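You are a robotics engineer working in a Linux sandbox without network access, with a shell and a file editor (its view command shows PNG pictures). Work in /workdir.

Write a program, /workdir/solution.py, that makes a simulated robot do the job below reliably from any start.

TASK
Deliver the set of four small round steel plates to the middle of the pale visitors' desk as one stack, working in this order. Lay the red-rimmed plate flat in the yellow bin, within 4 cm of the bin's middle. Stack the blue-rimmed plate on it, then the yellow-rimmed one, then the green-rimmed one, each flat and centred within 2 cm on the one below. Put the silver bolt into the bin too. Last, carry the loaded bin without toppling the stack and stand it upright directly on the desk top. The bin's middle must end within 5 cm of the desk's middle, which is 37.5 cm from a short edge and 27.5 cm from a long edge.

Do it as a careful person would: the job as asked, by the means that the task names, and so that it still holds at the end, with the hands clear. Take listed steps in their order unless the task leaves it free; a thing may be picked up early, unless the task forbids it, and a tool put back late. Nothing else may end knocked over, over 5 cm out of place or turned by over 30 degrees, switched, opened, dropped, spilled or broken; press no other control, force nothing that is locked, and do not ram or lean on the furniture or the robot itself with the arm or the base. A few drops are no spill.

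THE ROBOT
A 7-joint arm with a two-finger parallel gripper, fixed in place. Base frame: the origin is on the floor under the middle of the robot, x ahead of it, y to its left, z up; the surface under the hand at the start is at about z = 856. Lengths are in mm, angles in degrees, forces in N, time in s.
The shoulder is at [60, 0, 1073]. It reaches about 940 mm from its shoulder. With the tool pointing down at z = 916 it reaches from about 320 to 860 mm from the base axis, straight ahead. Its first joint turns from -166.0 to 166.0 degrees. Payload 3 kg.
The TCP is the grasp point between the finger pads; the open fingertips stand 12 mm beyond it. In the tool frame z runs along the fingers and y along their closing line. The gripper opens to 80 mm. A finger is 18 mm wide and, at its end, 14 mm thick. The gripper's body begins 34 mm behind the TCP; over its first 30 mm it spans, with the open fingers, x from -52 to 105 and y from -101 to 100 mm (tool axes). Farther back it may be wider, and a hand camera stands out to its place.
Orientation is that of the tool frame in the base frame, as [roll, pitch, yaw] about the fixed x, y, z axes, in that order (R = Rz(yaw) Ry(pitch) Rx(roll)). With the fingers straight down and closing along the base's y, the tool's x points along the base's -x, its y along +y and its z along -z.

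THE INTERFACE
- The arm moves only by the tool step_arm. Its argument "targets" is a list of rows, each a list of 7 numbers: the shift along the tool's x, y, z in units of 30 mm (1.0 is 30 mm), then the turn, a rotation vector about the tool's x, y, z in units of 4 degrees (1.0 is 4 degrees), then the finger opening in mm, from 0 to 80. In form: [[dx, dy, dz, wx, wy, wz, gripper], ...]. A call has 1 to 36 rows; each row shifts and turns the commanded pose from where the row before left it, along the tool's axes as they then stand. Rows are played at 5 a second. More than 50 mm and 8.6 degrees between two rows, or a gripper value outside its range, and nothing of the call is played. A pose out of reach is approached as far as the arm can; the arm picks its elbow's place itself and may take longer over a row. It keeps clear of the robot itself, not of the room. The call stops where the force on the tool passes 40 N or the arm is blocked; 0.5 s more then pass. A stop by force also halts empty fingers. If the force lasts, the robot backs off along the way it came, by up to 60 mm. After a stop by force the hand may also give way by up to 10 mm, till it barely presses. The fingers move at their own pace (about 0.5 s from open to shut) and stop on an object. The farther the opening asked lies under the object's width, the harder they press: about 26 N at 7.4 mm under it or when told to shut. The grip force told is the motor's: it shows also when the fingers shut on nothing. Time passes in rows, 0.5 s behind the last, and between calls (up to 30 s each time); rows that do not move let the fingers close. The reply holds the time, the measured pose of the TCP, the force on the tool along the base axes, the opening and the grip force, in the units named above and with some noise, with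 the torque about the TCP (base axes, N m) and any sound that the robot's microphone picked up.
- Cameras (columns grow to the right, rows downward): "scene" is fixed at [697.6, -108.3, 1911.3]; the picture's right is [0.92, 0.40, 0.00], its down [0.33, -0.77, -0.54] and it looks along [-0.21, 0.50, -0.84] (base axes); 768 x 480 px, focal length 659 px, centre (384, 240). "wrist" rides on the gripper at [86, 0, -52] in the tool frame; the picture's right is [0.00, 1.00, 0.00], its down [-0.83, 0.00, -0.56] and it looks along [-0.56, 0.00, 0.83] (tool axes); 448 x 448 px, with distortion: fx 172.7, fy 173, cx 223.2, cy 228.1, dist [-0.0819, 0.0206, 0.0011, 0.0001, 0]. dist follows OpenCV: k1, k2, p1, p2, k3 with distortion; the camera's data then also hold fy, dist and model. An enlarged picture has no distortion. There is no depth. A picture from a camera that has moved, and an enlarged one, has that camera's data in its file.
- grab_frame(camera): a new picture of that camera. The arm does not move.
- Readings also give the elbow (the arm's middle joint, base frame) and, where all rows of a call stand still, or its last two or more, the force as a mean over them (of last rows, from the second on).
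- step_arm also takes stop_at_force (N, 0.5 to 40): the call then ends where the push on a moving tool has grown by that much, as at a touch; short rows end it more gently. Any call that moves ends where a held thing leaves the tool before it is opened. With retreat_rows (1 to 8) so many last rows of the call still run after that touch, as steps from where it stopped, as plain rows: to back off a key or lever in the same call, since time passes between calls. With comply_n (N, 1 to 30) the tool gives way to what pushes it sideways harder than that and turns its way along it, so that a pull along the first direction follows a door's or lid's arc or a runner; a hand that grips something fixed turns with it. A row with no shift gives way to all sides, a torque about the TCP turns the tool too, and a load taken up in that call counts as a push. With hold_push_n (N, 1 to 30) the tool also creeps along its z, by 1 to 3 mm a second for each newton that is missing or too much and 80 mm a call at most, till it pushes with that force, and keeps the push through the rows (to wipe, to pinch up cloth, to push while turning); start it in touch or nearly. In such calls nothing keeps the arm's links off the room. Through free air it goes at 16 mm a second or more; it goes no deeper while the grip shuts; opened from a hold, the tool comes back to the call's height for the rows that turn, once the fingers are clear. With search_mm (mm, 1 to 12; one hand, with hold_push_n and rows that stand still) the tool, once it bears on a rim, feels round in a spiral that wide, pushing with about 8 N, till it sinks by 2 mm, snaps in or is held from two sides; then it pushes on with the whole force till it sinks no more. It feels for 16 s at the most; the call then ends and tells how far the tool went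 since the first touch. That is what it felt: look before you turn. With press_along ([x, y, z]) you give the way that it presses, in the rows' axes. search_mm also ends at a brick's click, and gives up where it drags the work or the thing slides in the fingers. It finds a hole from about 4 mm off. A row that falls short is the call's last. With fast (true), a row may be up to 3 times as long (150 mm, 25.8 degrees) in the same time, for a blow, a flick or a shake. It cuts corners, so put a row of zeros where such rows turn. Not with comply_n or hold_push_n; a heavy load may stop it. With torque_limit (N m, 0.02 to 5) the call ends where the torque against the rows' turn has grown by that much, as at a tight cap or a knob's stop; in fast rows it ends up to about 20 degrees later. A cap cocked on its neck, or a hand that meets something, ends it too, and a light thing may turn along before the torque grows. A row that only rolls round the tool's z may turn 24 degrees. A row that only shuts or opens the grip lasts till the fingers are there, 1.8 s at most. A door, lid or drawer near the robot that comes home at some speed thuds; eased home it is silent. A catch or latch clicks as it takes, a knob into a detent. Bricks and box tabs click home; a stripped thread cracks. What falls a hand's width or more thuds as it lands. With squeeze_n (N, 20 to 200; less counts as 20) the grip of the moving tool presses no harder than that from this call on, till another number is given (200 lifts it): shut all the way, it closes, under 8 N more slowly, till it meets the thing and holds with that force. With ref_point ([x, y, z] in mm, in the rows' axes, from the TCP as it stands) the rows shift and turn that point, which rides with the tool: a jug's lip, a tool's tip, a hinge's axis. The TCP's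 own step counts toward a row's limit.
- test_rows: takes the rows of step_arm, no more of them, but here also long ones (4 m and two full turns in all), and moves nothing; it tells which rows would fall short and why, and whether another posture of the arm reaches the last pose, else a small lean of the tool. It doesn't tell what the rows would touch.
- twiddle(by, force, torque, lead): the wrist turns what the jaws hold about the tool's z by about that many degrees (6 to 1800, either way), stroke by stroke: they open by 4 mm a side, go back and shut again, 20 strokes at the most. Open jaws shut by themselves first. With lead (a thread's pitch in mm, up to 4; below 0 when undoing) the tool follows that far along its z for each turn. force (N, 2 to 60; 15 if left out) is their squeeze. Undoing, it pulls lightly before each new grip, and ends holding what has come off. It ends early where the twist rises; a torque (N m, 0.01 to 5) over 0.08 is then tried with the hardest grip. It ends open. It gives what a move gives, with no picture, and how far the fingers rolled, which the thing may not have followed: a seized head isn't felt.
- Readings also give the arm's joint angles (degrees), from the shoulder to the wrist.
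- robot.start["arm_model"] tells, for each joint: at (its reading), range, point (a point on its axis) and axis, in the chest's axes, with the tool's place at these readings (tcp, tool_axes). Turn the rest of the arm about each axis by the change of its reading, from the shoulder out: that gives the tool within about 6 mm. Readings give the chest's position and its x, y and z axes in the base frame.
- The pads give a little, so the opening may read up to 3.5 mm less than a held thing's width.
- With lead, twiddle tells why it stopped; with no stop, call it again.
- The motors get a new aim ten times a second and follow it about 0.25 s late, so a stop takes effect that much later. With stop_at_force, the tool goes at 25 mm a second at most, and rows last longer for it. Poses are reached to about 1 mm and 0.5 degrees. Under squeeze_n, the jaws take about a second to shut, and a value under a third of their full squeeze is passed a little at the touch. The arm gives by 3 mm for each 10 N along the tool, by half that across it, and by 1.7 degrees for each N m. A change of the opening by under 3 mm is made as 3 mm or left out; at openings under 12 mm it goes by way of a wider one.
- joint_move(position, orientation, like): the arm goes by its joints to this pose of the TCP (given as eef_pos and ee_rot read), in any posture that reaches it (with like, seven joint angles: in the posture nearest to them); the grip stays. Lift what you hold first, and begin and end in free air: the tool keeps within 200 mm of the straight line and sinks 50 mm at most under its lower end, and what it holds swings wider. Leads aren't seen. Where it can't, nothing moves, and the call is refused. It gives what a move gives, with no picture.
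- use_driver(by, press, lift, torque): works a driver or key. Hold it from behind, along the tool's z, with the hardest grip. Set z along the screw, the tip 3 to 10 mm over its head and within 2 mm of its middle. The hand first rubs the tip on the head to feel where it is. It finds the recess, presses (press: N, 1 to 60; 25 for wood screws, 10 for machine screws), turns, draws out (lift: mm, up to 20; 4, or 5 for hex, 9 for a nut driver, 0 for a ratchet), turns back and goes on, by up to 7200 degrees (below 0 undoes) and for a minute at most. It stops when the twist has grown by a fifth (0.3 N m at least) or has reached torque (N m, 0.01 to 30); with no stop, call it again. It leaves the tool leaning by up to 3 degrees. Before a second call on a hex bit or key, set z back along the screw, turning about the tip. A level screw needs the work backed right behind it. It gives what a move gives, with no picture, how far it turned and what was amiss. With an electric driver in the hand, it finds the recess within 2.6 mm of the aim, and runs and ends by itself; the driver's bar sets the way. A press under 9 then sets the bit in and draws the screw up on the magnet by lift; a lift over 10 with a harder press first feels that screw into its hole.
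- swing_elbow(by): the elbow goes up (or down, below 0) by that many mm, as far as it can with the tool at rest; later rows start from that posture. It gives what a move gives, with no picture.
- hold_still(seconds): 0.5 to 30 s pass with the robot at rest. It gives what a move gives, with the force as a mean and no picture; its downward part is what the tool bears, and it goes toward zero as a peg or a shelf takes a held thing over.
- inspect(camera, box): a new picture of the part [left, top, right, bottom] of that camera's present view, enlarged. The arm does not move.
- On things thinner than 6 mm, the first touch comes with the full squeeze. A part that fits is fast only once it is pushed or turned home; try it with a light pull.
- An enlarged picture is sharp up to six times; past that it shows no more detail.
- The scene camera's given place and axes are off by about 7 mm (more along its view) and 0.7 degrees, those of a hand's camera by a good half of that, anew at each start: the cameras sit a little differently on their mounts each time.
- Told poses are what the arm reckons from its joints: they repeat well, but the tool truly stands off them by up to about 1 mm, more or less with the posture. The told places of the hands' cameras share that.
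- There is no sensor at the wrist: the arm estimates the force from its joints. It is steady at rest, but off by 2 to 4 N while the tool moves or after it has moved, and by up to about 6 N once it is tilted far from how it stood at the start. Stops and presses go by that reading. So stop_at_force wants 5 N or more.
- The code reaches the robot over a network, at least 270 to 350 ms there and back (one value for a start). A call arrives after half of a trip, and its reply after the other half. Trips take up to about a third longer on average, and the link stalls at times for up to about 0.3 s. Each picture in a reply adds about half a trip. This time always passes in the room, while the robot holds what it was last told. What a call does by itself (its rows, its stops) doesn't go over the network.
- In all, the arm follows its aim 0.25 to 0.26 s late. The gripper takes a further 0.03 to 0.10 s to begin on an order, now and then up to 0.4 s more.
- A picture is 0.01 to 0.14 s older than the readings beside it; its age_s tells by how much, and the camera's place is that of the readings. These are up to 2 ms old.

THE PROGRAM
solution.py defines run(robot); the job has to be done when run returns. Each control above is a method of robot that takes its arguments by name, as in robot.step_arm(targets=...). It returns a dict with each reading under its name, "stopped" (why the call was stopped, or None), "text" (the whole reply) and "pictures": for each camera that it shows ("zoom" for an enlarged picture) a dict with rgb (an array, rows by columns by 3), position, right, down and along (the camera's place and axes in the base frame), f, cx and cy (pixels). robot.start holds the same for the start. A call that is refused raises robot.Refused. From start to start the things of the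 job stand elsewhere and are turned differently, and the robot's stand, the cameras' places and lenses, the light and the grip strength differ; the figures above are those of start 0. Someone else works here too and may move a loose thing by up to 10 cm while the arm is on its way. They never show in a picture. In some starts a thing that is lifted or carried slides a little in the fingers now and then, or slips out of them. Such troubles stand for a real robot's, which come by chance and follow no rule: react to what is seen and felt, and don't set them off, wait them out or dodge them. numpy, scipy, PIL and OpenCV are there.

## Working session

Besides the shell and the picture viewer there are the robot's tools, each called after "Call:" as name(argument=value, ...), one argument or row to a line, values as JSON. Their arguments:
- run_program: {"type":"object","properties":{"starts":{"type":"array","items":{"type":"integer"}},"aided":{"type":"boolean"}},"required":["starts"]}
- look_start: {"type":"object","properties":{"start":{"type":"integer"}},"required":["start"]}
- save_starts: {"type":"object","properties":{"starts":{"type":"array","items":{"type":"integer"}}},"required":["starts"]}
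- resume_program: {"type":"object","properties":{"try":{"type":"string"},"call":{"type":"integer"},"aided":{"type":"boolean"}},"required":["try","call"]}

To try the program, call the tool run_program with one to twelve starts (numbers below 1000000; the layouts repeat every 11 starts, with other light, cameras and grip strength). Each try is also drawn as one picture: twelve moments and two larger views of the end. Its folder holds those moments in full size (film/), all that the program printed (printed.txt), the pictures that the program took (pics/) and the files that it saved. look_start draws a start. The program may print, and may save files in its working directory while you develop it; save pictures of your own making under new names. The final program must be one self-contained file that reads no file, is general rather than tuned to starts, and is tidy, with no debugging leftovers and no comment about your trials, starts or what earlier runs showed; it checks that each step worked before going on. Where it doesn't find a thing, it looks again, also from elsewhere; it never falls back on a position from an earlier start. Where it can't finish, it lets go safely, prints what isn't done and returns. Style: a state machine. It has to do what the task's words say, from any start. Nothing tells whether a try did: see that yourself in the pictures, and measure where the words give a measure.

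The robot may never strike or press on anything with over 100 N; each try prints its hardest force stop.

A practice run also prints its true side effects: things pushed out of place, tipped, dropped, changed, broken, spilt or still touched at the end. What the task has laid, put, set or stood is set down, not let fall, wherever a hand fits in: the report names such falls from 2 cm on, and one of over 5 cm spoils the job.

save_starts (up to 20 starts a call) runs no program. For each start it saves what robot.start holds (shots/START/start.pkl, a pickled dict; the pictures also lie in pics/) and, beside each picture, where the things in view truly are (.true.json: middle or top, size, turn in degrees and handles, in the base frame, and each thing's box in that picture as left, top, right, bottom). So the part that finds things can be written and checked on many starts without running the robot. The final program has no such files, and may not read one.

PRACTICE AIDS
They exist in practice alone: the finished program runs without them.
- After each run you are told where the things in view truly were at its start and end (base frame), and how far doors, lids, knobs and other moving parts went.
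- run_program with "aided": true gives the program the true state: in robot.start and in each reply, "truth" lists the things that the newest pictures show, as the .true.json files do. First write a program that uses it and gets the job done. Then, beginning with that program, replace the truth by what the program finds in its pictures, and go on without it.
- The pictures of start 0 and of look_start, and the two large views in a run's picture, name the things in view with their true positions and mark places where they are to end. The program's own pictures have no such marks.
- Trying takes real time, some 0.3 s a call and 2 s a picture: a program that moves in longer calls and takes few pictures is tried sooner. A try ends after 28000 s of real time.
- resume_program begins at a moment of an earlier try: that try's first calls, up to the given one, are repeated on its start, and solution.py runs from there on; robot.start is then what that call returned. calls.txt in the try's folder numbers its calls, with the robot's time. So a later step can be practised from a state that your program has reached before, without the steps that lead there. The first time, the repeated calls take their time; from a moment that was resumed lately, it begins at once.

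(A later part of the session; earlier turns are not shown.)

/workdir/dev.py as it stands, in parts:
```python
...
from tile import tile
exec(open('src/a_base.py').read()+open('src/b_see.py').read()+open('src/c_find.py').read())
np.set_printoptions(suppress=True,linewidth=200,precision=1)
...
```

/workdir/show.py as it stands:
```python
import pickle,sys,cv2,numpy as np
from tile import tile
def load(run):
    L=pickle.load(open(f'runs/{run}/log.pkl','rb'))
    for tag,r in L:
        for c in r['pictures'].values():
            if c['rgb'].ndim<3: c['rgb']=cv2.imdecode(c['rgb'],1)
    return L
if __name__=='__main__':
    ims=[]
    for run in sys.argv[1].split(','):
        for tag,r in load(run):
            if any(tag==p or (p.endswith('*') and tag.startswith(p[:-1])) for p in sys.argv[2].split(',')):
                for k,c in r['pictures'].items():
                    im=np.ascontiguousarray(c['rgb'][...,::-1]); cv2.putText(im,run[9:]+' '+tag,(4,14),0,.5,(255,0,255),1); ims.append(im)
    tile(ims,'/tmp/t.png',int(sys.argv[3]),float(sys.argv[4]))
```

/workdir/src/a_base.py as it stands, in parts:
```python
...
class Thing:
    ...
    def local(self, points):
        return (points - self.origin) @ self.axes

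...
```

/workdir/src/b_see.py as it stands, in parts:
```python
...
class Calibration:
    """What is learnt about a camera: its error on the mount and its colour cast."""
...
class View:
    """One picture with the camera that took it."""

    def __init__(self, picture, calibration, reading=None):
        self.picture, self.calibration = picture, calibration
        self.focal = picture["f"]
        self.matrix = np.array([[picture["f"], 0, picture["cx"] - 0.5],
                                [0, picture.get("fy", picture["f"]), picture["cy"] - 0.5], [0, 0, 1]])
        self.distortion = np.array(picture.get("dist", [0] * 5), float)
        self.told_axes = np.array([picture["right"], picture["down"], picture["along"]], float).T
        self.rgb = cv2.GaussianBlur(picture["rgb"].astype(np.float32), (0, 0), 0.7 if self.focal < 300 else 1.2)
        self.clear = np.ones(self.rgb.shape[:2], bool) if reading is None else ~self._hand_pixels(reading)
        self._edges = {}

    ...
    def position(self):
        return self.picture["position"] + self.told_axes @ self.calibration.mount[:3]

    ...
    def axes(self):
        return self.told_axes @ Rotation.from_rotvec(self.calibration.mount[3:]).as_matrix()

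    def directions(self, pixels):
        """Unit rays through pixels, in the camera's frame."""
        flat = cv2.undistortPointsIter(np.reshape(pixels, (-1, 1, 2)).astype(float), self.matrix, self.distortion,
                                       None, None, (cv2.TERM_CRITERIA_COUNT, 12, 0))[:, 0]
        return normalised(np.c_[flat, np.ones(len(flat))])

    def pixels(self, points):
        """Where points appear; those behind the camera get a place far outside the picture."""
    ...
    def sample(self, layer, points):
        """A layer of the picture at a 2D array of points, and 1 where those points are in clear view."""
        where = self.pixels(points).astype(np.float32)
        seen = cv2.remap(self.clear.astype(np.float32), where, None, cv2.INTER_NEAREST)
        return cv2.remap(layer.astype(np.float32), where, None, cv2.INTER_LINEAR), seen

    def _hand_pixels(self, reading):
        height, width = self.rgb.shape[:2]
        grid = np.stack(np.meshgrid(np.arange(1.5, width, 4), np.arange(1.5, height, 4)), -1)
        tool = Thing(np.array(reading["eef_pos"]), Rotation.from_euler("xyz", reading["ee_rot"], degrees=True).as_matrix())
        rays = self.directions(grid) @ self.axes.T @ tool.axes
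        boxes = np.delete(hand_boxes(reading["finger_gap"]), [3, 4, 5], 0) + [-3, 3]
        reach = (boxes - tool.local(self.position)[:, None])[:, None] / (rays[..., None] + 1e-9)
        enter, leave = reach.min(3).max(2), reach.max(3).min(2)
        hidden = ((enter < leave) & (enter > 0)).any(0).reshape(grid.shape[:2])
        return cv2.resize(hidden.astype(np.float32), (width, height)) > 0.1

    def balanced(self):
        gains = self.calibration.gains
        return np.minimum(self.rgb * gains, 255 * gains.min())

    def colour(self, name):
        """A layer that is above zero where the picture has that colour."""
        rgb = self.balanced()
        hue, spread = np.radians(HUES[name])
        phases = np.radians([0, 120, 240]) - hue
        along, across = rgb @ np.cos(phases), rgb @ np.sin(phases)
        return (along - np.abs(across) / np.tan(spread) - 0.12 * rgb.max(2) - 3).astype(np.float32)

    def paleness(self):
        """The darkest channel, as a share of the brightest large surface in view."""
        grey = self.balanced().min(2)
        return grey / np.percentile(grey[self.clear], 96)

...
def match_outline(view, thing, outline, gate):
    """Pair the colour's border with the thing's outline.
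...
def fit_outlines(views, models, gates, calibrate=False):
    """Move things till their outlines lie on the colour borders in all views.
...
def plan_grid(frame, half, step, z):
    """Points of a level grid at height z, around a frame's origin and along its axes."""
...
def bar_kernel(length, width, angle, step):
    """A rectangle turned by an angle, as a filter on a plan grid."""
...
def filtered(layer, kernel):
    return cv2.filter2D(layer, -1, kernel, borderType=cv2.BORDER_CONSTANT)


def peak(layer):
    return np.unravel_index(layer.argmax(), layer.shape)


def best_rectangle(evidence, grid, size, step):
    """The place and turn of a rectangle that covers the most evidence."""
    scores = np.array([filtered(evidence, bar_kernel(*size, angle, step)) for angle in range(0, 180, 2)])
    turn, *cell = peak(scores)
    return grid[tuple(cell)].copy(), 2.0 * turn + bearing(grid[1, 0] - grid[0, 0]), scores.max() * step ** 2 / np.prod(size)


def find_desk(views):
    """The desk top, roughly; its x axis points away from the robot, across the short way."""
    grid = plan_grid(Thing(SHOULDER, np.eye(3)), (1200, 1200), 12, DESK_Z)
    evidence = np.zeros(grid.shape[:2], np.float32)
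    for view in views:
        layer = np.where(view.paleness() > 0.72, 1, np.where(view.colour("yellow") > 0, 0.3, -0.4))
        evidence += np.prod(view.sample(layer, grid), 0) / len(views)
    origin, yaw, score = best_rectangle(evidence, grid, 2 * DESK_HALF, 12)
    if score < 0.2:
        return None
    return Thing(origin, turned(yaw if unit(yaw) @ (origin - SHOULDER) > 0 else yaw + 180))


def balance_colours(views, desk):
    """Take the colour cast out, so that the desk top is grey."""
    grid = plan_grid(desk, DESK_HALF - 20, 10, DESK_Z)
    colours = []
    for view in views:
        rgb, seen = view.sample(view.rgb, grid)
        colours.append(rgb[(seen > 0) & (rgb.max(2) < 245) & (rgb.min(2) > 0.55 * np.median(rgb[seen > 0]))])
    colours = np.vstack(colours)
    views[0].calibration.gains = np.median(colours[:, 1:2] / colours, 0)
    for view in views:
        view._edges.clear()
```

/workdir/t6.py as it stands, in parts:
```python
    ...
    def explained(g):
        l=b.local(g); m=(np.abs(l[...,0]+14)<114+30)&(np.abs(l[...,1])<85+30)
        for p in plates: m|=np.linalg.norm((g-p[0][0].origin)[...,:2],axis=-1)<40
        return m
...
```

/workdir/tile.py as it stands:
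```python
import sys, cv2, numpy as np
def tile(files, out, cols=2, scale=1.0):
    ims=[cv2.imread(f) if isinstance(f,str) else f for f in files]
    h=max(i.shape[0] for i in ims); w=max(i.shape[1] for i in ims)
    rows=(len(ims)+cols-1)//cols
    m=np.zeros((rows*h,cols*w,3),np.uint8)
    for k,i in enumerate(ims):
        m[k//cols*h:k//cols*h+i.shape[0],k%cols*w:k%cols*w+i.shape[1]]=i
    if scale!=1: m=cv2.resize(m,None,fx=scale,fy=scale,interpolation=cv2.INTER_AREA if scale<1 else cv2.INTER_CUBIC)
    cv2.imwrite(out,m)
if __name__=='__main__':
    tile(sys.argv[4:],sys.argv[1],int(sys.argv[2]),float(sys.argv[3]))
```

View /tmp/t.png

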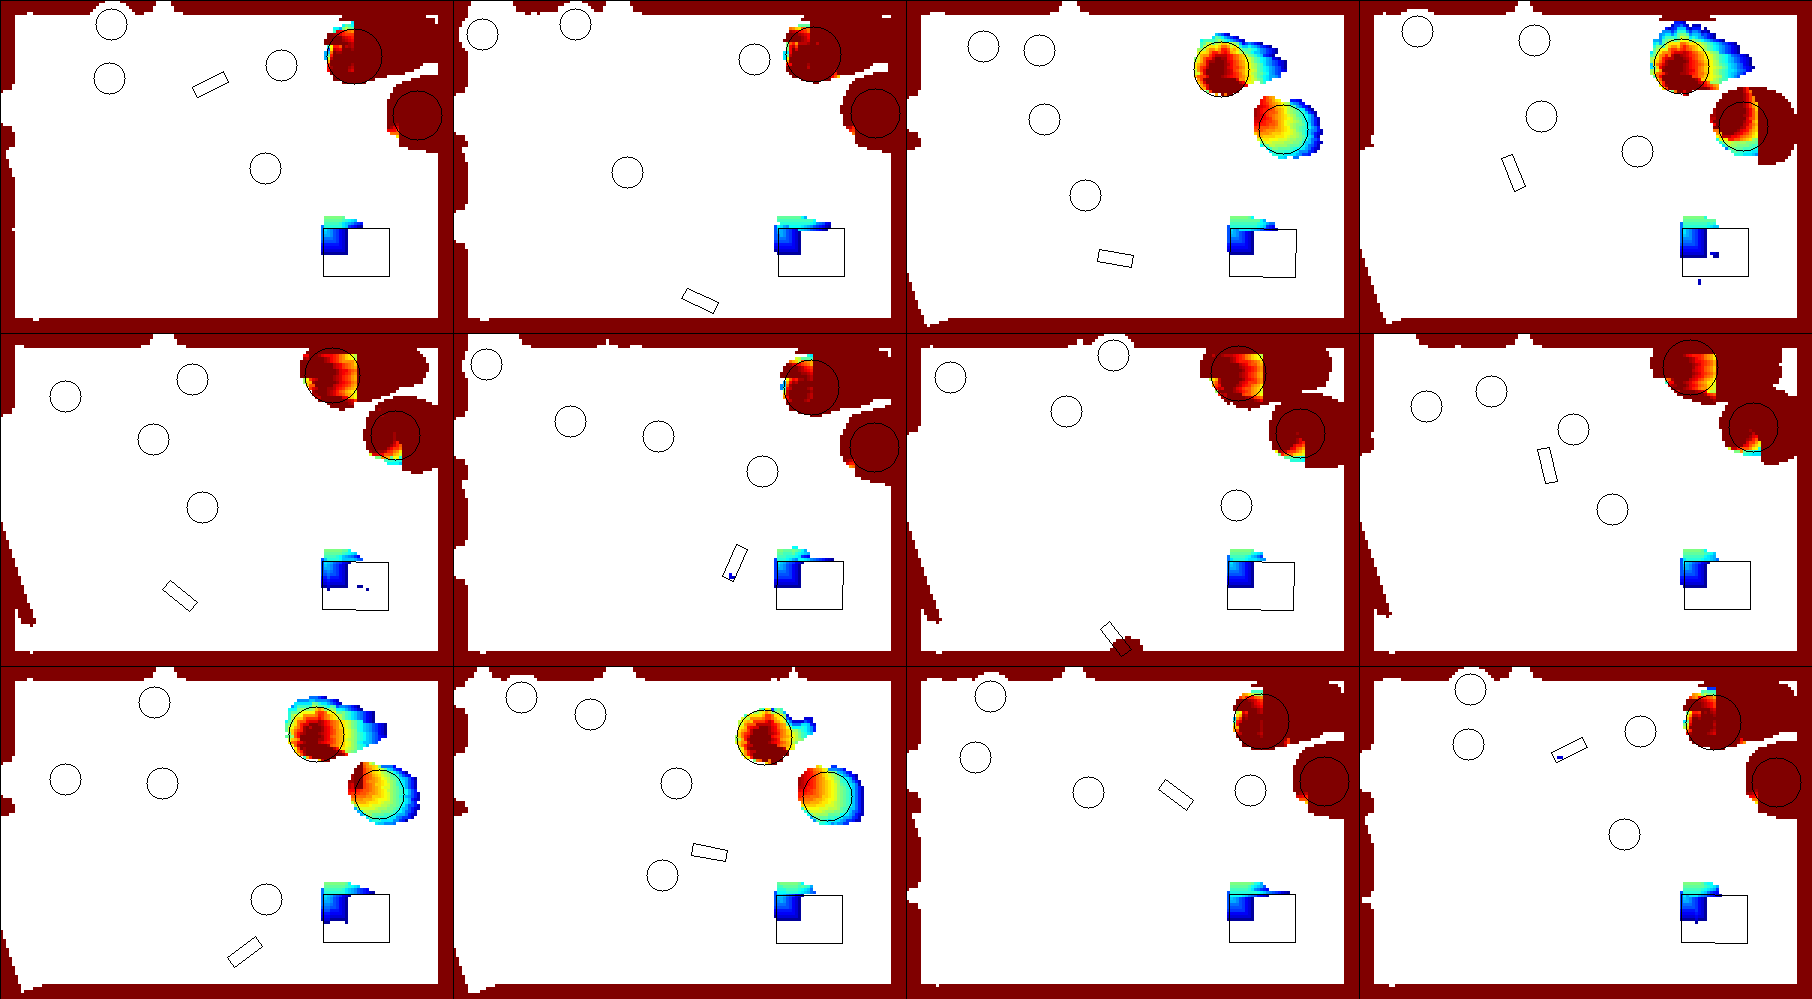

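```bash
cd /workdir; cat > src/e_clutter.py <<'E'


def find_clutter(views, desk, explained):
    """Points that fill whatever else stands on the desk.

    That is the space through which no view sees the bare top and, since a pale lid looks like the top,
    also every upright side that two views see.
    """
    step = 5
    grid = plan_grid(desk, DESK_HALF - 10, step, DESK_Z)
    covered = []
    for view in views:
        pale, seen = view.sample(view.paleness(), grid)
        yellow, _ = view.sample(view.colour("yellow"), grid)
        state = np.where(seen == 0, 1, np.where(pale > 0.55, 0, np.where(yellow > 10, 1, 2))).astype(np.uint8)
        stack = []
        for height in range(0, 170, step):
            behind = view.position + (grid + height * UP - view.position) / (1 - height / (view.position[2] - DESK_Z))
            cells = (desk.local(behind)[..., :2] + DESK_HALF - 10) / step
            stack.append(cv2.remap(state, cells[..., ::-1].astype(np.float32), None, cv2.INTER_NEAREST, borderValue=1))
        covered.append(stack)
    covered = np.array(covered)
    hull = (covered > 0).all(0)
    sides = (np.cumprod(covered == 2, 1).sum(0) >= 2) & ~explained(grid)
    feet = cv2.morphologyEx((hull[0] & sides[0]).astype(np.uint8), cv2.MORPH_OPEN, np.ones((5, 5)), borderValue=0)
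    solid = sides | (hull & (cv2.dilate(feet, cv2.getStructuringElement(cv2.MORPH_ELLIPSE, (11, 11))) > 0))
    return grid, solid
E
python t6.py 0.55 1| tail -1
```

```text
0.2669370174407959
```

View /tmp/t.png

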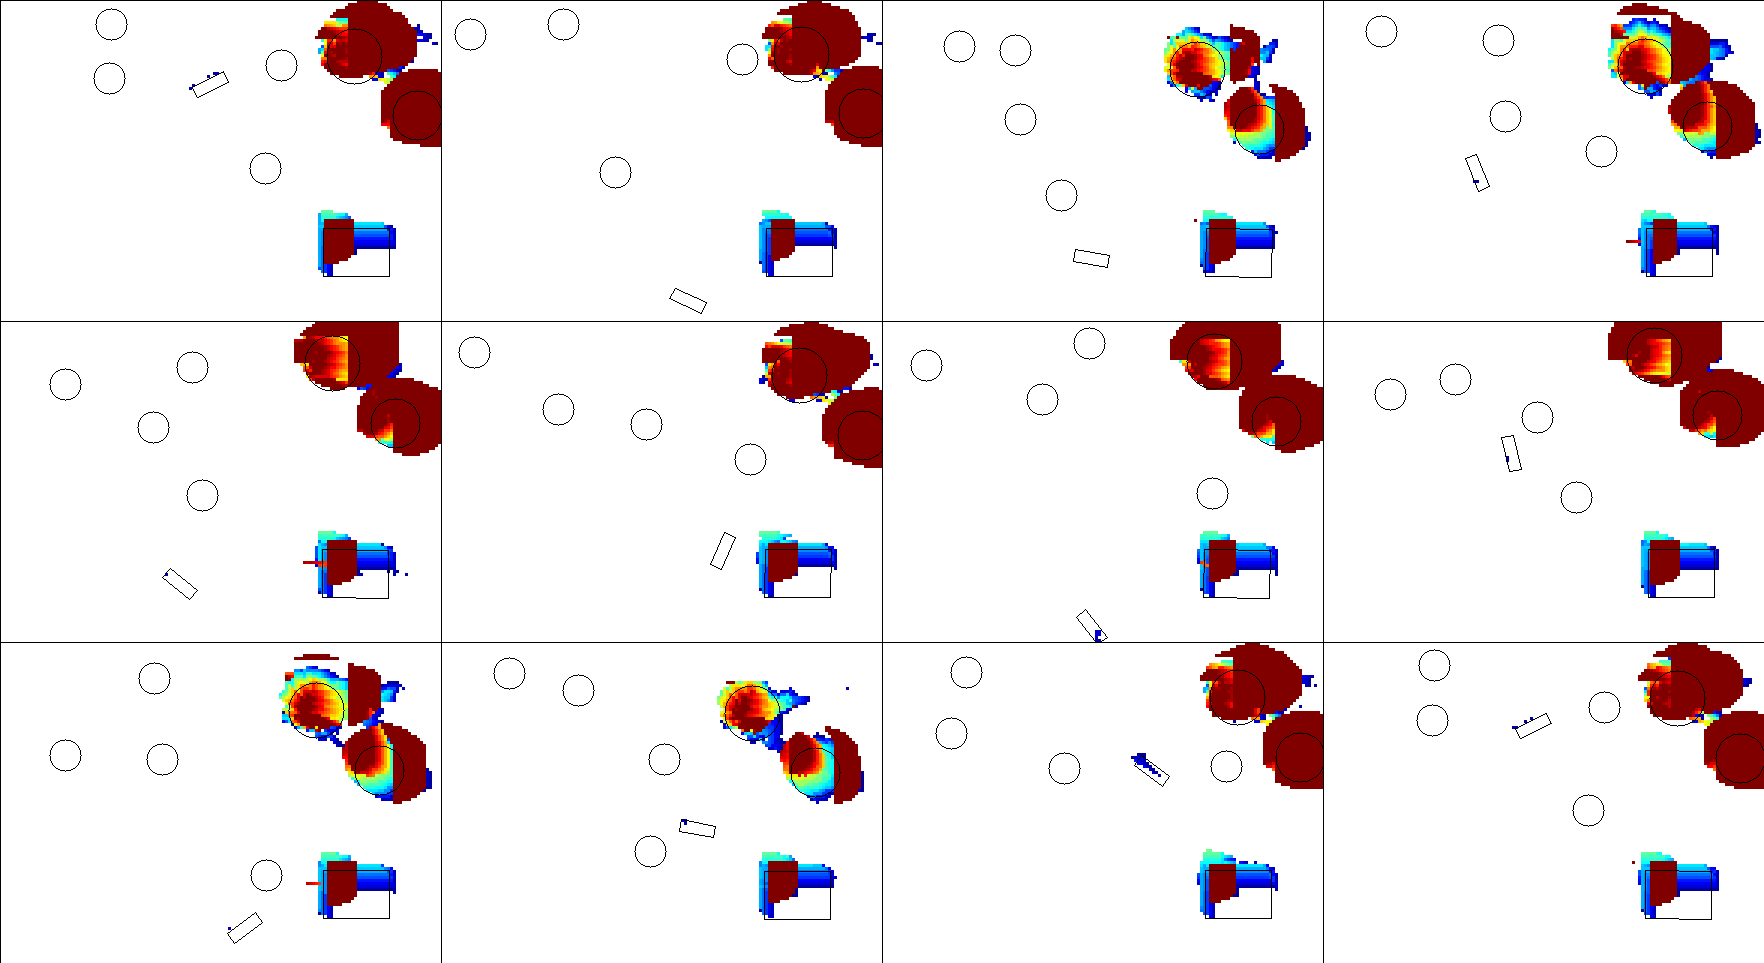

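```bash
cd /workdir; mkdir -p old; cp -r src old/src1; cp dev.py old/; rm src/*
cat > src/a_base.py <<'E'
"""Stack four steel plates in the yellow bin, add the bolt, and stand the bin at the desk's middle.

Lengths are in mm and angles in degrees, in the base frame unless said otherwise.
A pose of the hand is [x, y, z, roll, pitch, yaw].
"""
import copy
import itertools
from collections import Counter
from dataclasses import dataclass, replace
from enum import Enum

import cv2
import numpy as np
from scipy import ndimage
from scipy.spatial.transform import Rotation

DESK_Z = 856.0
DESK_HALF = np.array([275.0, 375.0])
TRAVEL_Z = DESK_Z + 200
COLOURS = ("red", "blue", "yellow", "green")
HUES = {"red": (0, 28), "blue": (218, 35), "yellow": (50, 28), "green": (135, 40)}   # middle and spread
PLATE_HEIGHT, FLANGE_HEIGHT, FLANGE_RADIUS, HUB_RADIUS = 12.0, 5.0, 26.7, 20.0
BIN_FLOOR, BIN_SILL, BIN_RIM, SCALE_HEIGHT = 4.0, 39.0, 70.0, 19.0
SHOULDER = np.array([60.0, 0.0, 1073.0])
WRIST_REACH = 702.0
UP = np.array([0.0, 0.0, 1.0])


# ---------------------------------------------------------------- geometry

def unit(angle):
    return np.array([np.cos(np.radians(angle)), np.sin(np.radians(angle)), 0.0])


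def bearing(vector):
    return np.degrees(np.arctan2(vector[1], vector[0]))


def normalised(vectors):
    return vectors / np.linalg.norm(vectors, axis=-1, keepdims=True)


def apart(a, b):
    """Distance as seen from above."""
    return np.linalg.norm((a - b)[..., :2], axis=-1)


def at_height(point, z):
    return np.array([point[0], point[1], z])


def turned(yaw):
    return Rotation.from_euler("z", yaw, degrees=True).as_matrix()


def corners(box):
    """The eight corners of a box given as (x0, x1, y0, y1, z0, z1)."""
    return np.array(list(itertools.product(*np.reshape(box, (3, 2)))), float)


def circle(radius, z, count=32):
    return np.array([radius * unit(angle) + z * UP for angle in np.arange(count) * 360 / count])


def skin(box, step=5.0):
    """Points spread over the faces of a box."""
    ticks = [np.linspace(a, b, int(np.ceil((b - a) / step)) + 1) for a, b in np.reshape(box, (3, 2))]
    grid = np.stack(np.meshgrid(*ticks, indexing="ij"), -1)
    outer = np.ones(grid.shape[:3], bool)
    outer[1:-1, 1:-1, 1:-1] = False
    return grid[outer]


def exits(origins, directions, boxes):
    """How far along each ray it has left the last box that it meets; 0 if it meets none."""
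    reach = (boxes[:, None] - origins[..., None]) / (directions[..., None] + 1e-9)
    enter, leave = reach.min(3).max(2), reach.max(3).min(2)
    return np.where(enter < leave, leave, 0).max(0, initial=0)


@dataclass
class Thing:
    """Where a rigid thing is: the middle of its underside and its axes (as columns)."""
    origin: np.ndarray
    axes: np.ndarray

    def at(self, points):
        return np.asarray(points, float) @ self.axes.T + self.origin

    def local(self, points):
        return (points - self.origin) @ self.axes

    @property
    def yaw(self):
        return bearing(self.axes[:, 0])

    @property
    def tilt(self):
        return np.degrees(np.arccos(min(1.0, self.axes[2, 2])))


# ---------------------------------------------------------------- shapes

@dataclass
class Outline:
    """The look of a thing: convex parts, each with +1 if the colour lies inside it and -1 if outside."""
    colour: str
    parts: list
    lowest: float = -1.0   # borders below this height of the thing aren't trusted


@dataclass
class Kind:
    """How a small thing is handled."""
    points: np.ndarray   # its surface
    opening: float       # of the fingers, on the way to it
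    release: float       # of the fingers, to let it go
    widths: tuple        # between which the fingers stop on a good grip
    tips: float          # height of the fingertips over its underside


FLANGE = np.vstack([circle(FLANGE_RADIUS, 0), circle(FLANGE_RADIUS, FLANGE_HEIGHT)])
HUB_TOP = circle(HUB_RADIUS, PLATE_HEIGHT)
HUB = np.vstack([circle(HUB_RADIUS, FLANGE_HEIGHT), HUB_TOP])
PLATE = Kind(np.vstack([FLANGE, HUB, circle(10, PLATE_HEIGHT, 8)]), 54, 48, (34, 42), 7.5)
BOLT = Kind(skin((-29, 29, -9, 9, 0, 17)), 40, 16, (5, 13), 1.8)

# The bin's x runs from its low front wall to its rear wall, which has a lip on the inside.
BIN_POINTS = np.vstack([skin(box) for box in (
    (-100, 100, 71, 75, 0, BIN_RIM), (-100, 100, -75, -71, 0, BIN_RIM), (96, 100, -75, 75, 0, BIN_RIM),
    (-100, -96, -75, 75, 0, BIN_SILL), (-100, -96, 58, 75, 0, BIN_RIM), (-100, -96, -75, -58, 0, BIN_RIM),
    (84, 96, -71, 71, 55, 63))])
SCALE_POINTS = skin((-128, 92, -85, 85, -SCALE_HEIGHT, 0), 7)
STACK_PLACE = (-23, 16, BIN_FLOOR)   # near the middle, where the hand fits between the walls
PORCH = (-175, 12, 0)                # before the low wall
WALL_GRIP = (-18, 73, 52)            # on the wall next to the stack

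OUTLINES = {colour: Outline(colour, [(FLANGE, 1), (HUB, -1), (HUB_TOP, -1)]) for colour in COLOURS}
OUTLINES["desk"] = Outline("pale", [(corners((-1, 1, -1, 1, 0, 0))[::2] * [*DESK_HALF, 0], 1)])
OUTLINES["bin"] = Outline("yellow", [
    (np.array([(x, y, top) for x, y in path] + [(0.98 * x, 0.97 * y, 0) for x, y in path]), 1) for path, top in (
        ([(-100, 62), (-100, 70), (-95, 75), (95, 75), (100, 70)], BIN_RIM),
        ([(-100, -62), (-100, -70), (-95, -75), (95, -75), (100, -70)], BIN_RIM),
        ([(95, 75), (100, 70), (100, -70), (95, -75)], BIN_RIM),
        ([(-100, 70), (-100, -70)], BIN_SILL))], lowest=15.0)

# The hand as boxes in the tool frame.
PALM = np.reshape([(-22, 22, -102, 102, -60, -34), (-31, 31, -104, 106, -125, -60), (-52, -29, -15, 15, -83, -46),
                   (-46, 46, -90, 46, -270, -110)], (-1, 3, 2))
CAMERA = np.reshape([(84, 108, -15, 15, -80, -48), (74, 111, -15, 15, -84, -58), (28, 84, -7, 7, -100, -67)], (-1, 3, 2))


def finger_boxes(gap):
    boxes = []
    for half_width, inner, outer, z0, z1 in ((9.5, 0, 14, -6, 12), (10, 4, 20, -14, -6), (11, 8, 26, -34, -14)):
        inner, outer = gap / 2 + inner, gap / 2 + outer
        boxes += [(-half_width, half_width, inner, outer, z0, z1), (-half_width, half_width, -outer, -inner, z0, z1)]
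    return np.reshape(boxes, (-1, 3, 2))


def hand_boxes(gap):
    return np.vstack([PALM, CAMERA, finger_boxes(gap)])


def kind_of(name):
    return BOLT if name == "bolt" else PLATE


E
python - <<'E'
s=open('old/src1/b_see.py').read()
a=s.index('    def _hand_pixels'); b=s.index('    def balanced')
s=s[:a]+'''    def without(self, points):
        """The same view, less the pixels that these points cover."""
        clear = self.clear.astype(np.uint8)
        radii = 5 * self.focal / np.linalg.norm(points - self.position, axis=1)
        for (column, row), radius in zip(self.pixels(points), radii):
            cv2.circle(clear, (round(column), round(row)), round(radius), 0, -1)
        view = copy.copy(self)
        view.clear, view.borders = clear > 0, {}
        return view

    def _hand_pixels(self, tool, gap):
        height, width = self.rgb.shape[:2]
        grid = np.stack(np.meshgrid(np.arange(1.5, width, 4), np.arange(1.5, height, 4)), -1)
        rays = self.directions(grid) @ self.axes.T @ tool.axes
        hidden = exits(tool.local(self.position[None]), rays, np.vstack([PALM, finger_boxes(gap)]) + [-3, 3]) > 0
        return cv2.resize(hidden.reshape(grid.shape[:2]).astype(np.float32), (width, height)) > 0.1

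'''+s[b:]
s=s.replace('def __init__(self, picture, calibration, reading=None):','def __init__(self, picture, calibration, tool=None, gap=None):')
s=s.replace('if reading is None else ~self._hand_pixels(reading)','if tool is None else ~self._hand_pixels(tool, gap)')
s=s.replace('self._edges','self.borders').replace('view._edges','view.borders')
s=s.replace('"""One picture with the camera that took it."""','"""One picture with the camera that took it; the hand is left out of it."""')
a=s.index('def find_desk'); 
s=s[:a]
open('src/b_see.py','w').write(s)
E
cat > src/c_find.py <<'E'
# ---------------------------------------------------------------- finding things

ON_LEVEL = np.array([20, 20, 0, 0, 0, 0.0])
UPRIGHT = np.array([30, 30, 0, 0, 0, 6.0])
ANYHOW = np.array([20, 20, 10, 25, 25, 0.0])


def find_desk(views):
    """The desk top, roughly; its x axis points away from the robot, across the short way."""
    grid = plan_grid(Thing(SHOULDER, np.eye(3)), (1200, 1200), 12, DESK_Z)
    evidence = np.zeros(grid.shape[:2], np.float32)
    for view in views:
        layer = np.where(view.paleness() > 0.72, 1, np.where(view.colour("yellow") > 0, 0.3, -0.4))
        evidence += np.prod(view.sample(layer, grid), 0) / len(views)
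    origin, yaw, score = best_rectangle(evidence, grid, 2 * DESK_HALF, 12)
    if score < 0.2:
        return None
    return Thing(origin, turned(yaw if unit(yaw) @ (origin - SHOULDER) > 0 else yaw + 180))


def balance_colours(views, desk):
    """Take the colour cast out, so that the desk top is grey."""
    grid = plan_grid(desk, DESK_HALF - 20, 10, DESK_Z)
    colours = []
    for view in views:
        rgb, seen = view.sample(view.rgb, grid)
        colours.append(rgb[(seen > 0) & (rgb.max(2) < 245) & (rgb.min(2) > 0.55 * np.median(rgb[seen > 0]))])
        view.borders.clear()
    colours = np.vstack(colours)
    views[0].calibration.gains = np.median(colours[:, 1:2] / colours, 0)


def fit_bin(views, guess, freedom):
    """The bin near a guess, and how many points of the yellow border bear it out."""
    tray = replace(guess)
    fit_outlines(views, [(tray, OUTLINES["bin"], freedom)], (20, 15, 10, 8, 5, 4, 3, 2, 2))
    return tray, sum(len(match_outline(view, tray, OUTLINES["bin"], 1.5)[0]) for view in views)


def find_bin(views, desk):
    grid = plan_grid(desk, DESK_HALF + 60, 6, DESK_Z + 40)
    samples = np.array([view.sample(view.colour("yellow") > 0, grid) for view in views])
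    share = samples.prod(1).sum(0) / np.maximum(samples[:, 1].sum(0), 1)
    origin, yaw, _ = best_rectangle(share ** 2 - 0.5, grid, (200, 150), 6)
    fits = [fit_bin(views, Thing(origin - 30 * UP, turned(yaw + turn)), np.array([20, 20, 10, 2, 2, 10]))
            for turn in (0, 90, 180, 270)]
    tray, support = max(fits, key=lambda fit: fit[1])
    return tray if support > 400 else None


def ring_kernel(inner, outer, step):
    x, y = np.mgrid[-44:45:step, -44:45:step]
    ring = ((np.hypot(x, y) >= inner) & (np.hypot(x, y) <= outer)).astype(np.float32)
    return ring / ring.sum()


def best_places(scores, grid, least, count):
    """The highest peaks of a score, well apart from each other."""
    places = []
    while len(places) < count and scores.max() > least:
        places.append(grid[peak(scores)])
        scores = np.where(apart(grid, places[-1]) < 30, 0, scores)
    return places


def fit_plate(views, colour, guess, freedom):
    """The plate near a guess, and how many edges of its outline lie on its colour's border."""
    plate, outline = replace(guess), OUTLINES[colour]
    fit_outlines(views, [(plate, outline, ON_LEVEL)], (9, 6, 4))
    fit_outlines(views, [(plate, outline, freedom)], (5, 4, 3, 2, 2, 1.5, 1.5))
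    return plate, sum(len(set(match_outline(view, plate, outline, 1.0)[3])) for view in views)


def find_plate(views, colour, frame, half, levels, freedom):
    """The best ring of that colour round a hub without it, in an area and on one of some levels."""
    kernel = ring_kernel(20, 28, 2) - ring_kernel(0, 14, 2) - 0.3 * ring_kernel(36, 44, 2)
    grids = np.array([plan_grid(frame, half, 2, level + 7) for level in levels])
    scores = np.zeros(grids.shape[:3], np.float32)
    for view in views:
        mask = view.colour(colour) > 0
        for score, grid in zip(scores, grids):
            score += np.maximum(filtered(np.prod(view.sample(mask, grid), 0), kernel), -0.1)
    fits = [fit_plate(views, colour, Thing(place - 7 * UP, np.eye(3)), freedom)
            for place in best_places(scores, grids, 0.12, 3)]
    plate, support = max(fits, key=lambda fit: fit[1], default=(None, 0))
    return plate if support >= 25 + 5 * len(views) else None


def bolt_guesses(views, frame, half, level):
    """The likeliest places for a small bar that stands out from plain ground, with their scores."""
    step = 2.5
    grid = plan_grid(frame, half, step, level + 6)
    contrasts = []
    for view in views:
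        pale, seen = view.sample(view.paleness(), grid)
        grey = np.clip(200 + 80 * np.log(pale + 0.1), 0, 255).astype(np.uint8)
        contrasts.append(seen * np.clip((np.abs(grey - cv2.medianBlur(grey, 15).astype(np.float32)) - 2) / 10, 0, 1))
    contrast = np.sort(contrasts, 0)[-min(2, len(views))]
    scores = np.zeros_like(contrast)
    for angle in range(0, 180, 15):
        bar, near, far = (bar_kernel(*size, angle, step) for size in ((58, 11), (62, 22), (80, 40)))
        around = (filtered(contrast, far) - filtered(contrast, near)) / (far.sum() - near.sum())
        scores = np.maximum(scores, filtered(contrast, bar / bar.sum()) - 1.5 * around)
    return [place - 6 * UP for place in best_places(scores, grid, 0.2, 3)]


def fit_bolt(view, guess):
    """The bolt near a guess, told by the ripple of its thread in an enlarged picture."""
    step = 0.7
    grid = plan_grid(Thing(guess, np.eye(3)), (56, 56), step / 2, guess[2] + 8)
    grey, seen = view.sample(np.log(view.picture["rgb"].mean(2) + 25), grid)
    ripple = np.abs(cv2.GaussianBlur(grey, (0, 0), 0.7) - cv2.GaussianBlur(grey, (0, 0), 1.6))
    ripple = (cv2.blur(ripple, (4, 4)) * cv2.erode(seen, np.ones((9, 9))))[::2, ::2]
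    if not ripple.any():
        return None
    grid, plain = grid[::2, ::2], np.median(ripple[ripple > 0])
    rough = np.clip((ripple - 1.5 * plain) / (plain + 0.008), 0, 1).astype(np.float32)
    thread = cv2.medianBlur(cv2.medianBlur(rough, 5), 5)
    scores = []
    for angle in range(0, 180, 3):
        bar, around = bar_kernel(50, 9, angle, step), bar_kernel(60, 20, angle, step)
        scores.append((4 * filtered(thread, bar) - filtered(thread, around)) / (3 * bar.sum()))
    turn, *cell = peak(np.array(scores))
    return Thing(grid[tuple(cell)] - 8 * UP, turned(3.0 * turn)) if np.max(scores) > 0.55 else None


def find_clutter(views, desk, known):
    """Points on whatever stands on the desk beside the known points.

    That is the space through which no view sees the bare top and, since a pale lid looks like the top,
    also each upright side that two views see.
    """
    step, half, bare, unknown, covered = 5, DESK_HALF - 10, 0, 1, 2
    grid = plan_grid(desk, half, step, DESK_Z)
    voxels = grid + np.arange(0, 170, step)[:, None, None, None] * UP
    sights = []
    for view in views:
        pale, seen = view.sample(view.paleness(), grid)
        yellow, _ = view.sample(view.colour("yellow"), grid)
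        sight = np.where((seen == 0) | (yellow > 10), unknown, np.where(pale > 0.55, bare, covered))
        rays = voxels - view.position
        cells = (desk.local(view.position + rays * (DESK_Z - view.position[2]) / rays[..., 2:])[..., :2] + half) / step
        sights.append(ndimage.map_coordinates(sight, np.moveaxis(cells, -1, 0), order=0, cval=unknown))
    sights = np.array(sights)
    free = np.ones(grid.shape[:2], bool)
    free[tuple(np.clip((desk.local(known)[:, :2] + half) / step, 0, 2 * half / step).round().astype(int).T)] = False
    sides = (np.cumprod(sights == covered, 1).sum(0) >= 2) & (ndimage.distance_transform_edt(free) * step > 20)
    hull = (sights != bare).all(0)
    feet = ndimage.binary_opening(hull[0] & sides[0], np.ones((5, 5)))
    solid = sides | ndimage.binary_propagation(sides, mask=hull & (ndimage.distance_transform_edt(~feet) * step <= 25))
    points = voxels[solid & ~ndimage.binary_erosion(solid)] + step * UP
    return points[points[:, 2] > DESK_Z + 30]


E
cat > src/d_arm.py <<'E'
# ---------------------------------------------------------------- the arm

class Trouble(Exception):
    """A move didn't end as planned."""


class Touched(Trouble):
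    """The hand met something."""


class Slipped(Trouble):
    """What the hand held has left it."""


def twist(pose):
    """About where the last joint stands."""
    return bearing(pose[:3] - SHOULDER) + 180 - pose[5]


def hand_pose(point, yaw, pitch=0.0, roll=180.0):
    """A pose whose yaw is counted the way that the last joint can turn."""
    pose = np.array([*point, roll % 360, pitch, yaw], float)
    pose[5] += 360 * round((twist(pose) + 46) / 360)
    return pose


def shifted(pose, shift):
    return pose + np.r_[shift, 0, 0, 0]


def tool_frame(pose):
    return Thing(pose[:3], Rotation.from_euler("xyz", pose[3:], degrees=True).as_matrix())


def wrist_centre(pose):
    along = tool_frame(pose).axes[:, 2]
    top = pose[:3] - 207 * along
    outward = top - SHOULDER
    return top - 88 * normalised(outward - along * (outward @ along))


def overreach(pose):
    return np.linalg.norm(wrist_centre(pose) - SHOULDER) - WRIST_REACH


def in_reach(pose):
    return -192 < twist(pose) < 100 and overreach(pose) < 0 and apart(pose[:3], SHOULDER) > 290


def pulled_in(pose):
    """The pose, drawn toward the robot as far as its reach demands."""
    while overreach(pose) > 0:
        pose = shifted(pose, -(overreach(pose) + 0.5) * unit(bearing(pose[:3] - SHOULDER)))
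    return pose


def between(poses, step, turn):
    """Poses along a path, no more than a step and a turn apart."""
    way = [poses[0]]
    for start, end in zip(poses, poses[1:]):
        count = int(np.ceil(max(1, np.linalg.norm((end - start)[:3]) / step, np.abs(end - start)[3:].sum() / turn)))
        way += list(np.linspace(start, end, count + 1)[1:])
    return np.array(way)


def grip_pose(kind, thing, yaw, lean):
    """The hand on a thing, leaning about the fingers' closing line; it tilts as the thing does."""
    normal = thing.axes[:, 2]
    tilt = Rotation.from_rotvec(normalised(np.cross(UP, normal) + 1e-9) * thing.tilt, degrees=True)
    roll, pitch, yaw = (tilt * Rotation.from_euler("xyz", [180, lean, yaw], degrees=True)).as_euler("xyz", degrees=True)
    height = kind.tips + unit(abs(lean)) @ [12, 9.5, 0]
    return hand_pose(thing.origin + height * normal, yaw, pitch, roll)


class Arm:
    """Moves the hand through poses, and takes pictures with its camera."""

    def __init__(self, robot):
        self.robot, self.reading, self.opening = robot, robot.start, 80
        self.calibration = Calibration()

    @property
    def pose(self):
        roll, pitch, yaw = self.reading["ee_rot"]
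        return hand_pose(self.reading["eef_pos"], yaw, pitch, roll)

    @property
    def gap(self):
        return self.reading["finger_gap"]

    def play(self, rows, **options):
        for first in range(0, len(rows), 36):
            try:
                self.reading = self.robot.step_arm(targets=np.array(rows[first:first + 36], float).tolist(), **options)
            except self.robot.Refused as refusal:
                raise Trouble(str(refusal))
            stopped = self.reading["stopped"]
            if stopped:
                raise (Slipped if "left the tool" in stopped else Touched)(stopped)

    def move(self, *poses, opening=None, step=45.0, turn=8.0, **options):
        self.opening = self.opening if opening is None else opening
        way = between([self.pose, *poses], step, turn)
        way = between([way[0], *map(pulled_in, way[1:])], 49, 8.5)
        frames = [tool_frame(pose) for pose in way]
        self.play([[*a.local(b.origin) / 30, *Rotation.from_matrix(a.axes.T @ b.axes).as_rotvec(degrees=True) / 4,
                    self.opening] for a, b in zip(frames, frames[1:])], **options)
        if np.abs(self.pose - way[-1]).max() > 8:
            raise Trouble("the arm fell short of its aim")

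    def feel_to(self, pose, slack):
        """Go gently to a pose; a touch within the slack of it is no trouble."""
        try:
            self.move(pose, step=4, stop_at_force=8)
        except Touched:
            if np.linalg.norm((self.pose - pose)[:3]) > slack:
                raise

    def set_fingers(self, opening):
        self.opening = opening
        self.play([[0, 0, 0, 0, 0, 0, opening]])

    def rise(self):
        if self.pose[2] < TRAVEL_Z - 5:
            self.move(shifted(self.pose, (TRAVEL_Z - self.pose[2]) * UP), step=30)

    def travel(self, pose):
        """Go with the empty hand to a pose that is clear of everything on the desk."""
        self.rise()
        self.move(pose, opening=80)

    def view(self, picture):
        return View(picture, self.calibration, tool_frame(self.pose), self.gap)

    def look(self):
        return self.view(self.robot.grab_frame(camera="wrist")["pictures"]["wrist"])

    def look_closely(self, point):
        """The whole picture, and the part round a point enlarged."""
        whole = self.look()
        half = int(np.clip(70 * whole.focal / np.linalg.norm(point - whole.position), 38, 120))
        middle = np.clip(whole.pixels(point[None])[0], half, np.array(whole.rgb.shape[1::-1]) - half).astype(int)
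        reply = self.robot.inspect(camera="wrist", box=np.r_[middle - half, middle + half].tolist())
        return [whole, self.view(reply["pictures"]["zoom"])]


# ---------------------------------------------------------------- planning

class Room:
    """What the hand has to keep clear of: the desk top, points on the things on it, and the space behind it."""

    def __init__(self, desk, points):
        self.desk, self.points = desk, points

    def near(self, pose):
        return self.points[(apart(self.points, pose[:3]) < 200) & (self.points[:, 2] > pose[2] - 60)]

    def clearance(self, pose, boxes):
        tool, points = tool_frame(pose), self.near(pose)
        local = tool.local(points)
        outside = np.maximum(boxes[:, None, :, 0] - local, local - boxes[:, None, :, 1])
        distances = np.linalg.norm(np.maximum(outside, 0), axis=2) + np.minimum(outside.max(2), 0)
        body = self.desk.local(tool.at(BODY_CORNERS))
        return min(distances.min(initial=99), np.linalg.norm(points - wrist_centre(pose), axis=1).min(initial=199) - 55,
                   body[:, 2].min(), DESK_HALF[0] + 50 - body[:, 0].max())

    def choose(self, options, boxes, wanted=14.0):
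        """Of options (cost, pose, ...), the best one that the hand can come down to, or None."""
        best, best_cost = None, np.inf
        for option in sorted(options, key=lambda option: option[0]):
            cost, pose = option[:2]
            if cost >= best_cost:
                break
            if not in_reach(pose) or not in_reach(shifted(pose, 60 * UP)):
                continue
            clear = wanted
            for height in (0, 20, 45):
                if clear > 0 and cost + wanted - clear < best_cost:
                    clear = min(clear, self.clearance(shifted(pose, height * UP), boxes))
            cost += wanted - clear + 8 * max(0, 6 - clear)
            if clear > 0 and cost < best_cost:
                best, best_cost = option, cost
        return best

    def lowest(self, pose, boxes, margin=10.0):
        """The least height of a pose at which the boxes pass over everything."""
        tool, boxes = tool_frame(pose), boxes + [-margin, margin]
        over_desk = DESK_Z - tool.at(corners(boxes[-1]))[:, 2].min()
        pose = shifted(pose, over_desk * UP)
        return pose[2] + exits(tool_frame(pose).local(self.near(pose)), -tool.axes[2], boxes).max(initial=0)

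    def route(self, start, goal, boxes, porch=None):
        """A low way for a load, the last of the boxes, from over one pose to over another.

        It may bend round what is in the way, and may come in by a porch, where the hand has done turning.
        """
        def along(*stops):
            way = between(stops, 12.5, 4)
            heights = np.array([self.lowest(pose, boxes) for pose in way])
            heights[[0, -1]] = np.maximum(heights[[0, -1]], [start[2] + 10, goal[2] + 10])
            heights, index = ndimage.maximum_filter1d(heights, 3), np.arange(len(way))
            way[:, 2] = (heights - 15 * np.abs(index[:, None] - index)).max(1)
            return way

        last = [goal] if porch is None else [np.r_[porch[:2], goal[2:]], goal]
        bends = [shifted((start + last[0]) / 2, length * unit(angle)) for length in (60, 120) for angle in range(0, 360, 45)]
        ways = [along(start, goal), along(start, *last)]
        ways += [along(start, bend, *last) for bend in bends if (np.abs(self.desk.local(bend[:3]))[:2] < DESK_HALF - 50).all()]
        way = min(ways, key=lambda way: np.sum((way[:, 2] - DESK_Z - 10) ** 2))
        return [*way[:-1:2], way[-1]]


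E
python - <<'E'
s=open('src/a_base.py').read()
s=s.replace('''(-1, 3, 2))


def finger_boxes''','''(-1, 3, 2))
BODY_CORNERS = np.vstack([corners(box) for box in (*PALM, *CAMERA)])


def finger_boxes''')
open('src/a_base.py','w').write(s)
E
```

```text
(no output)
```

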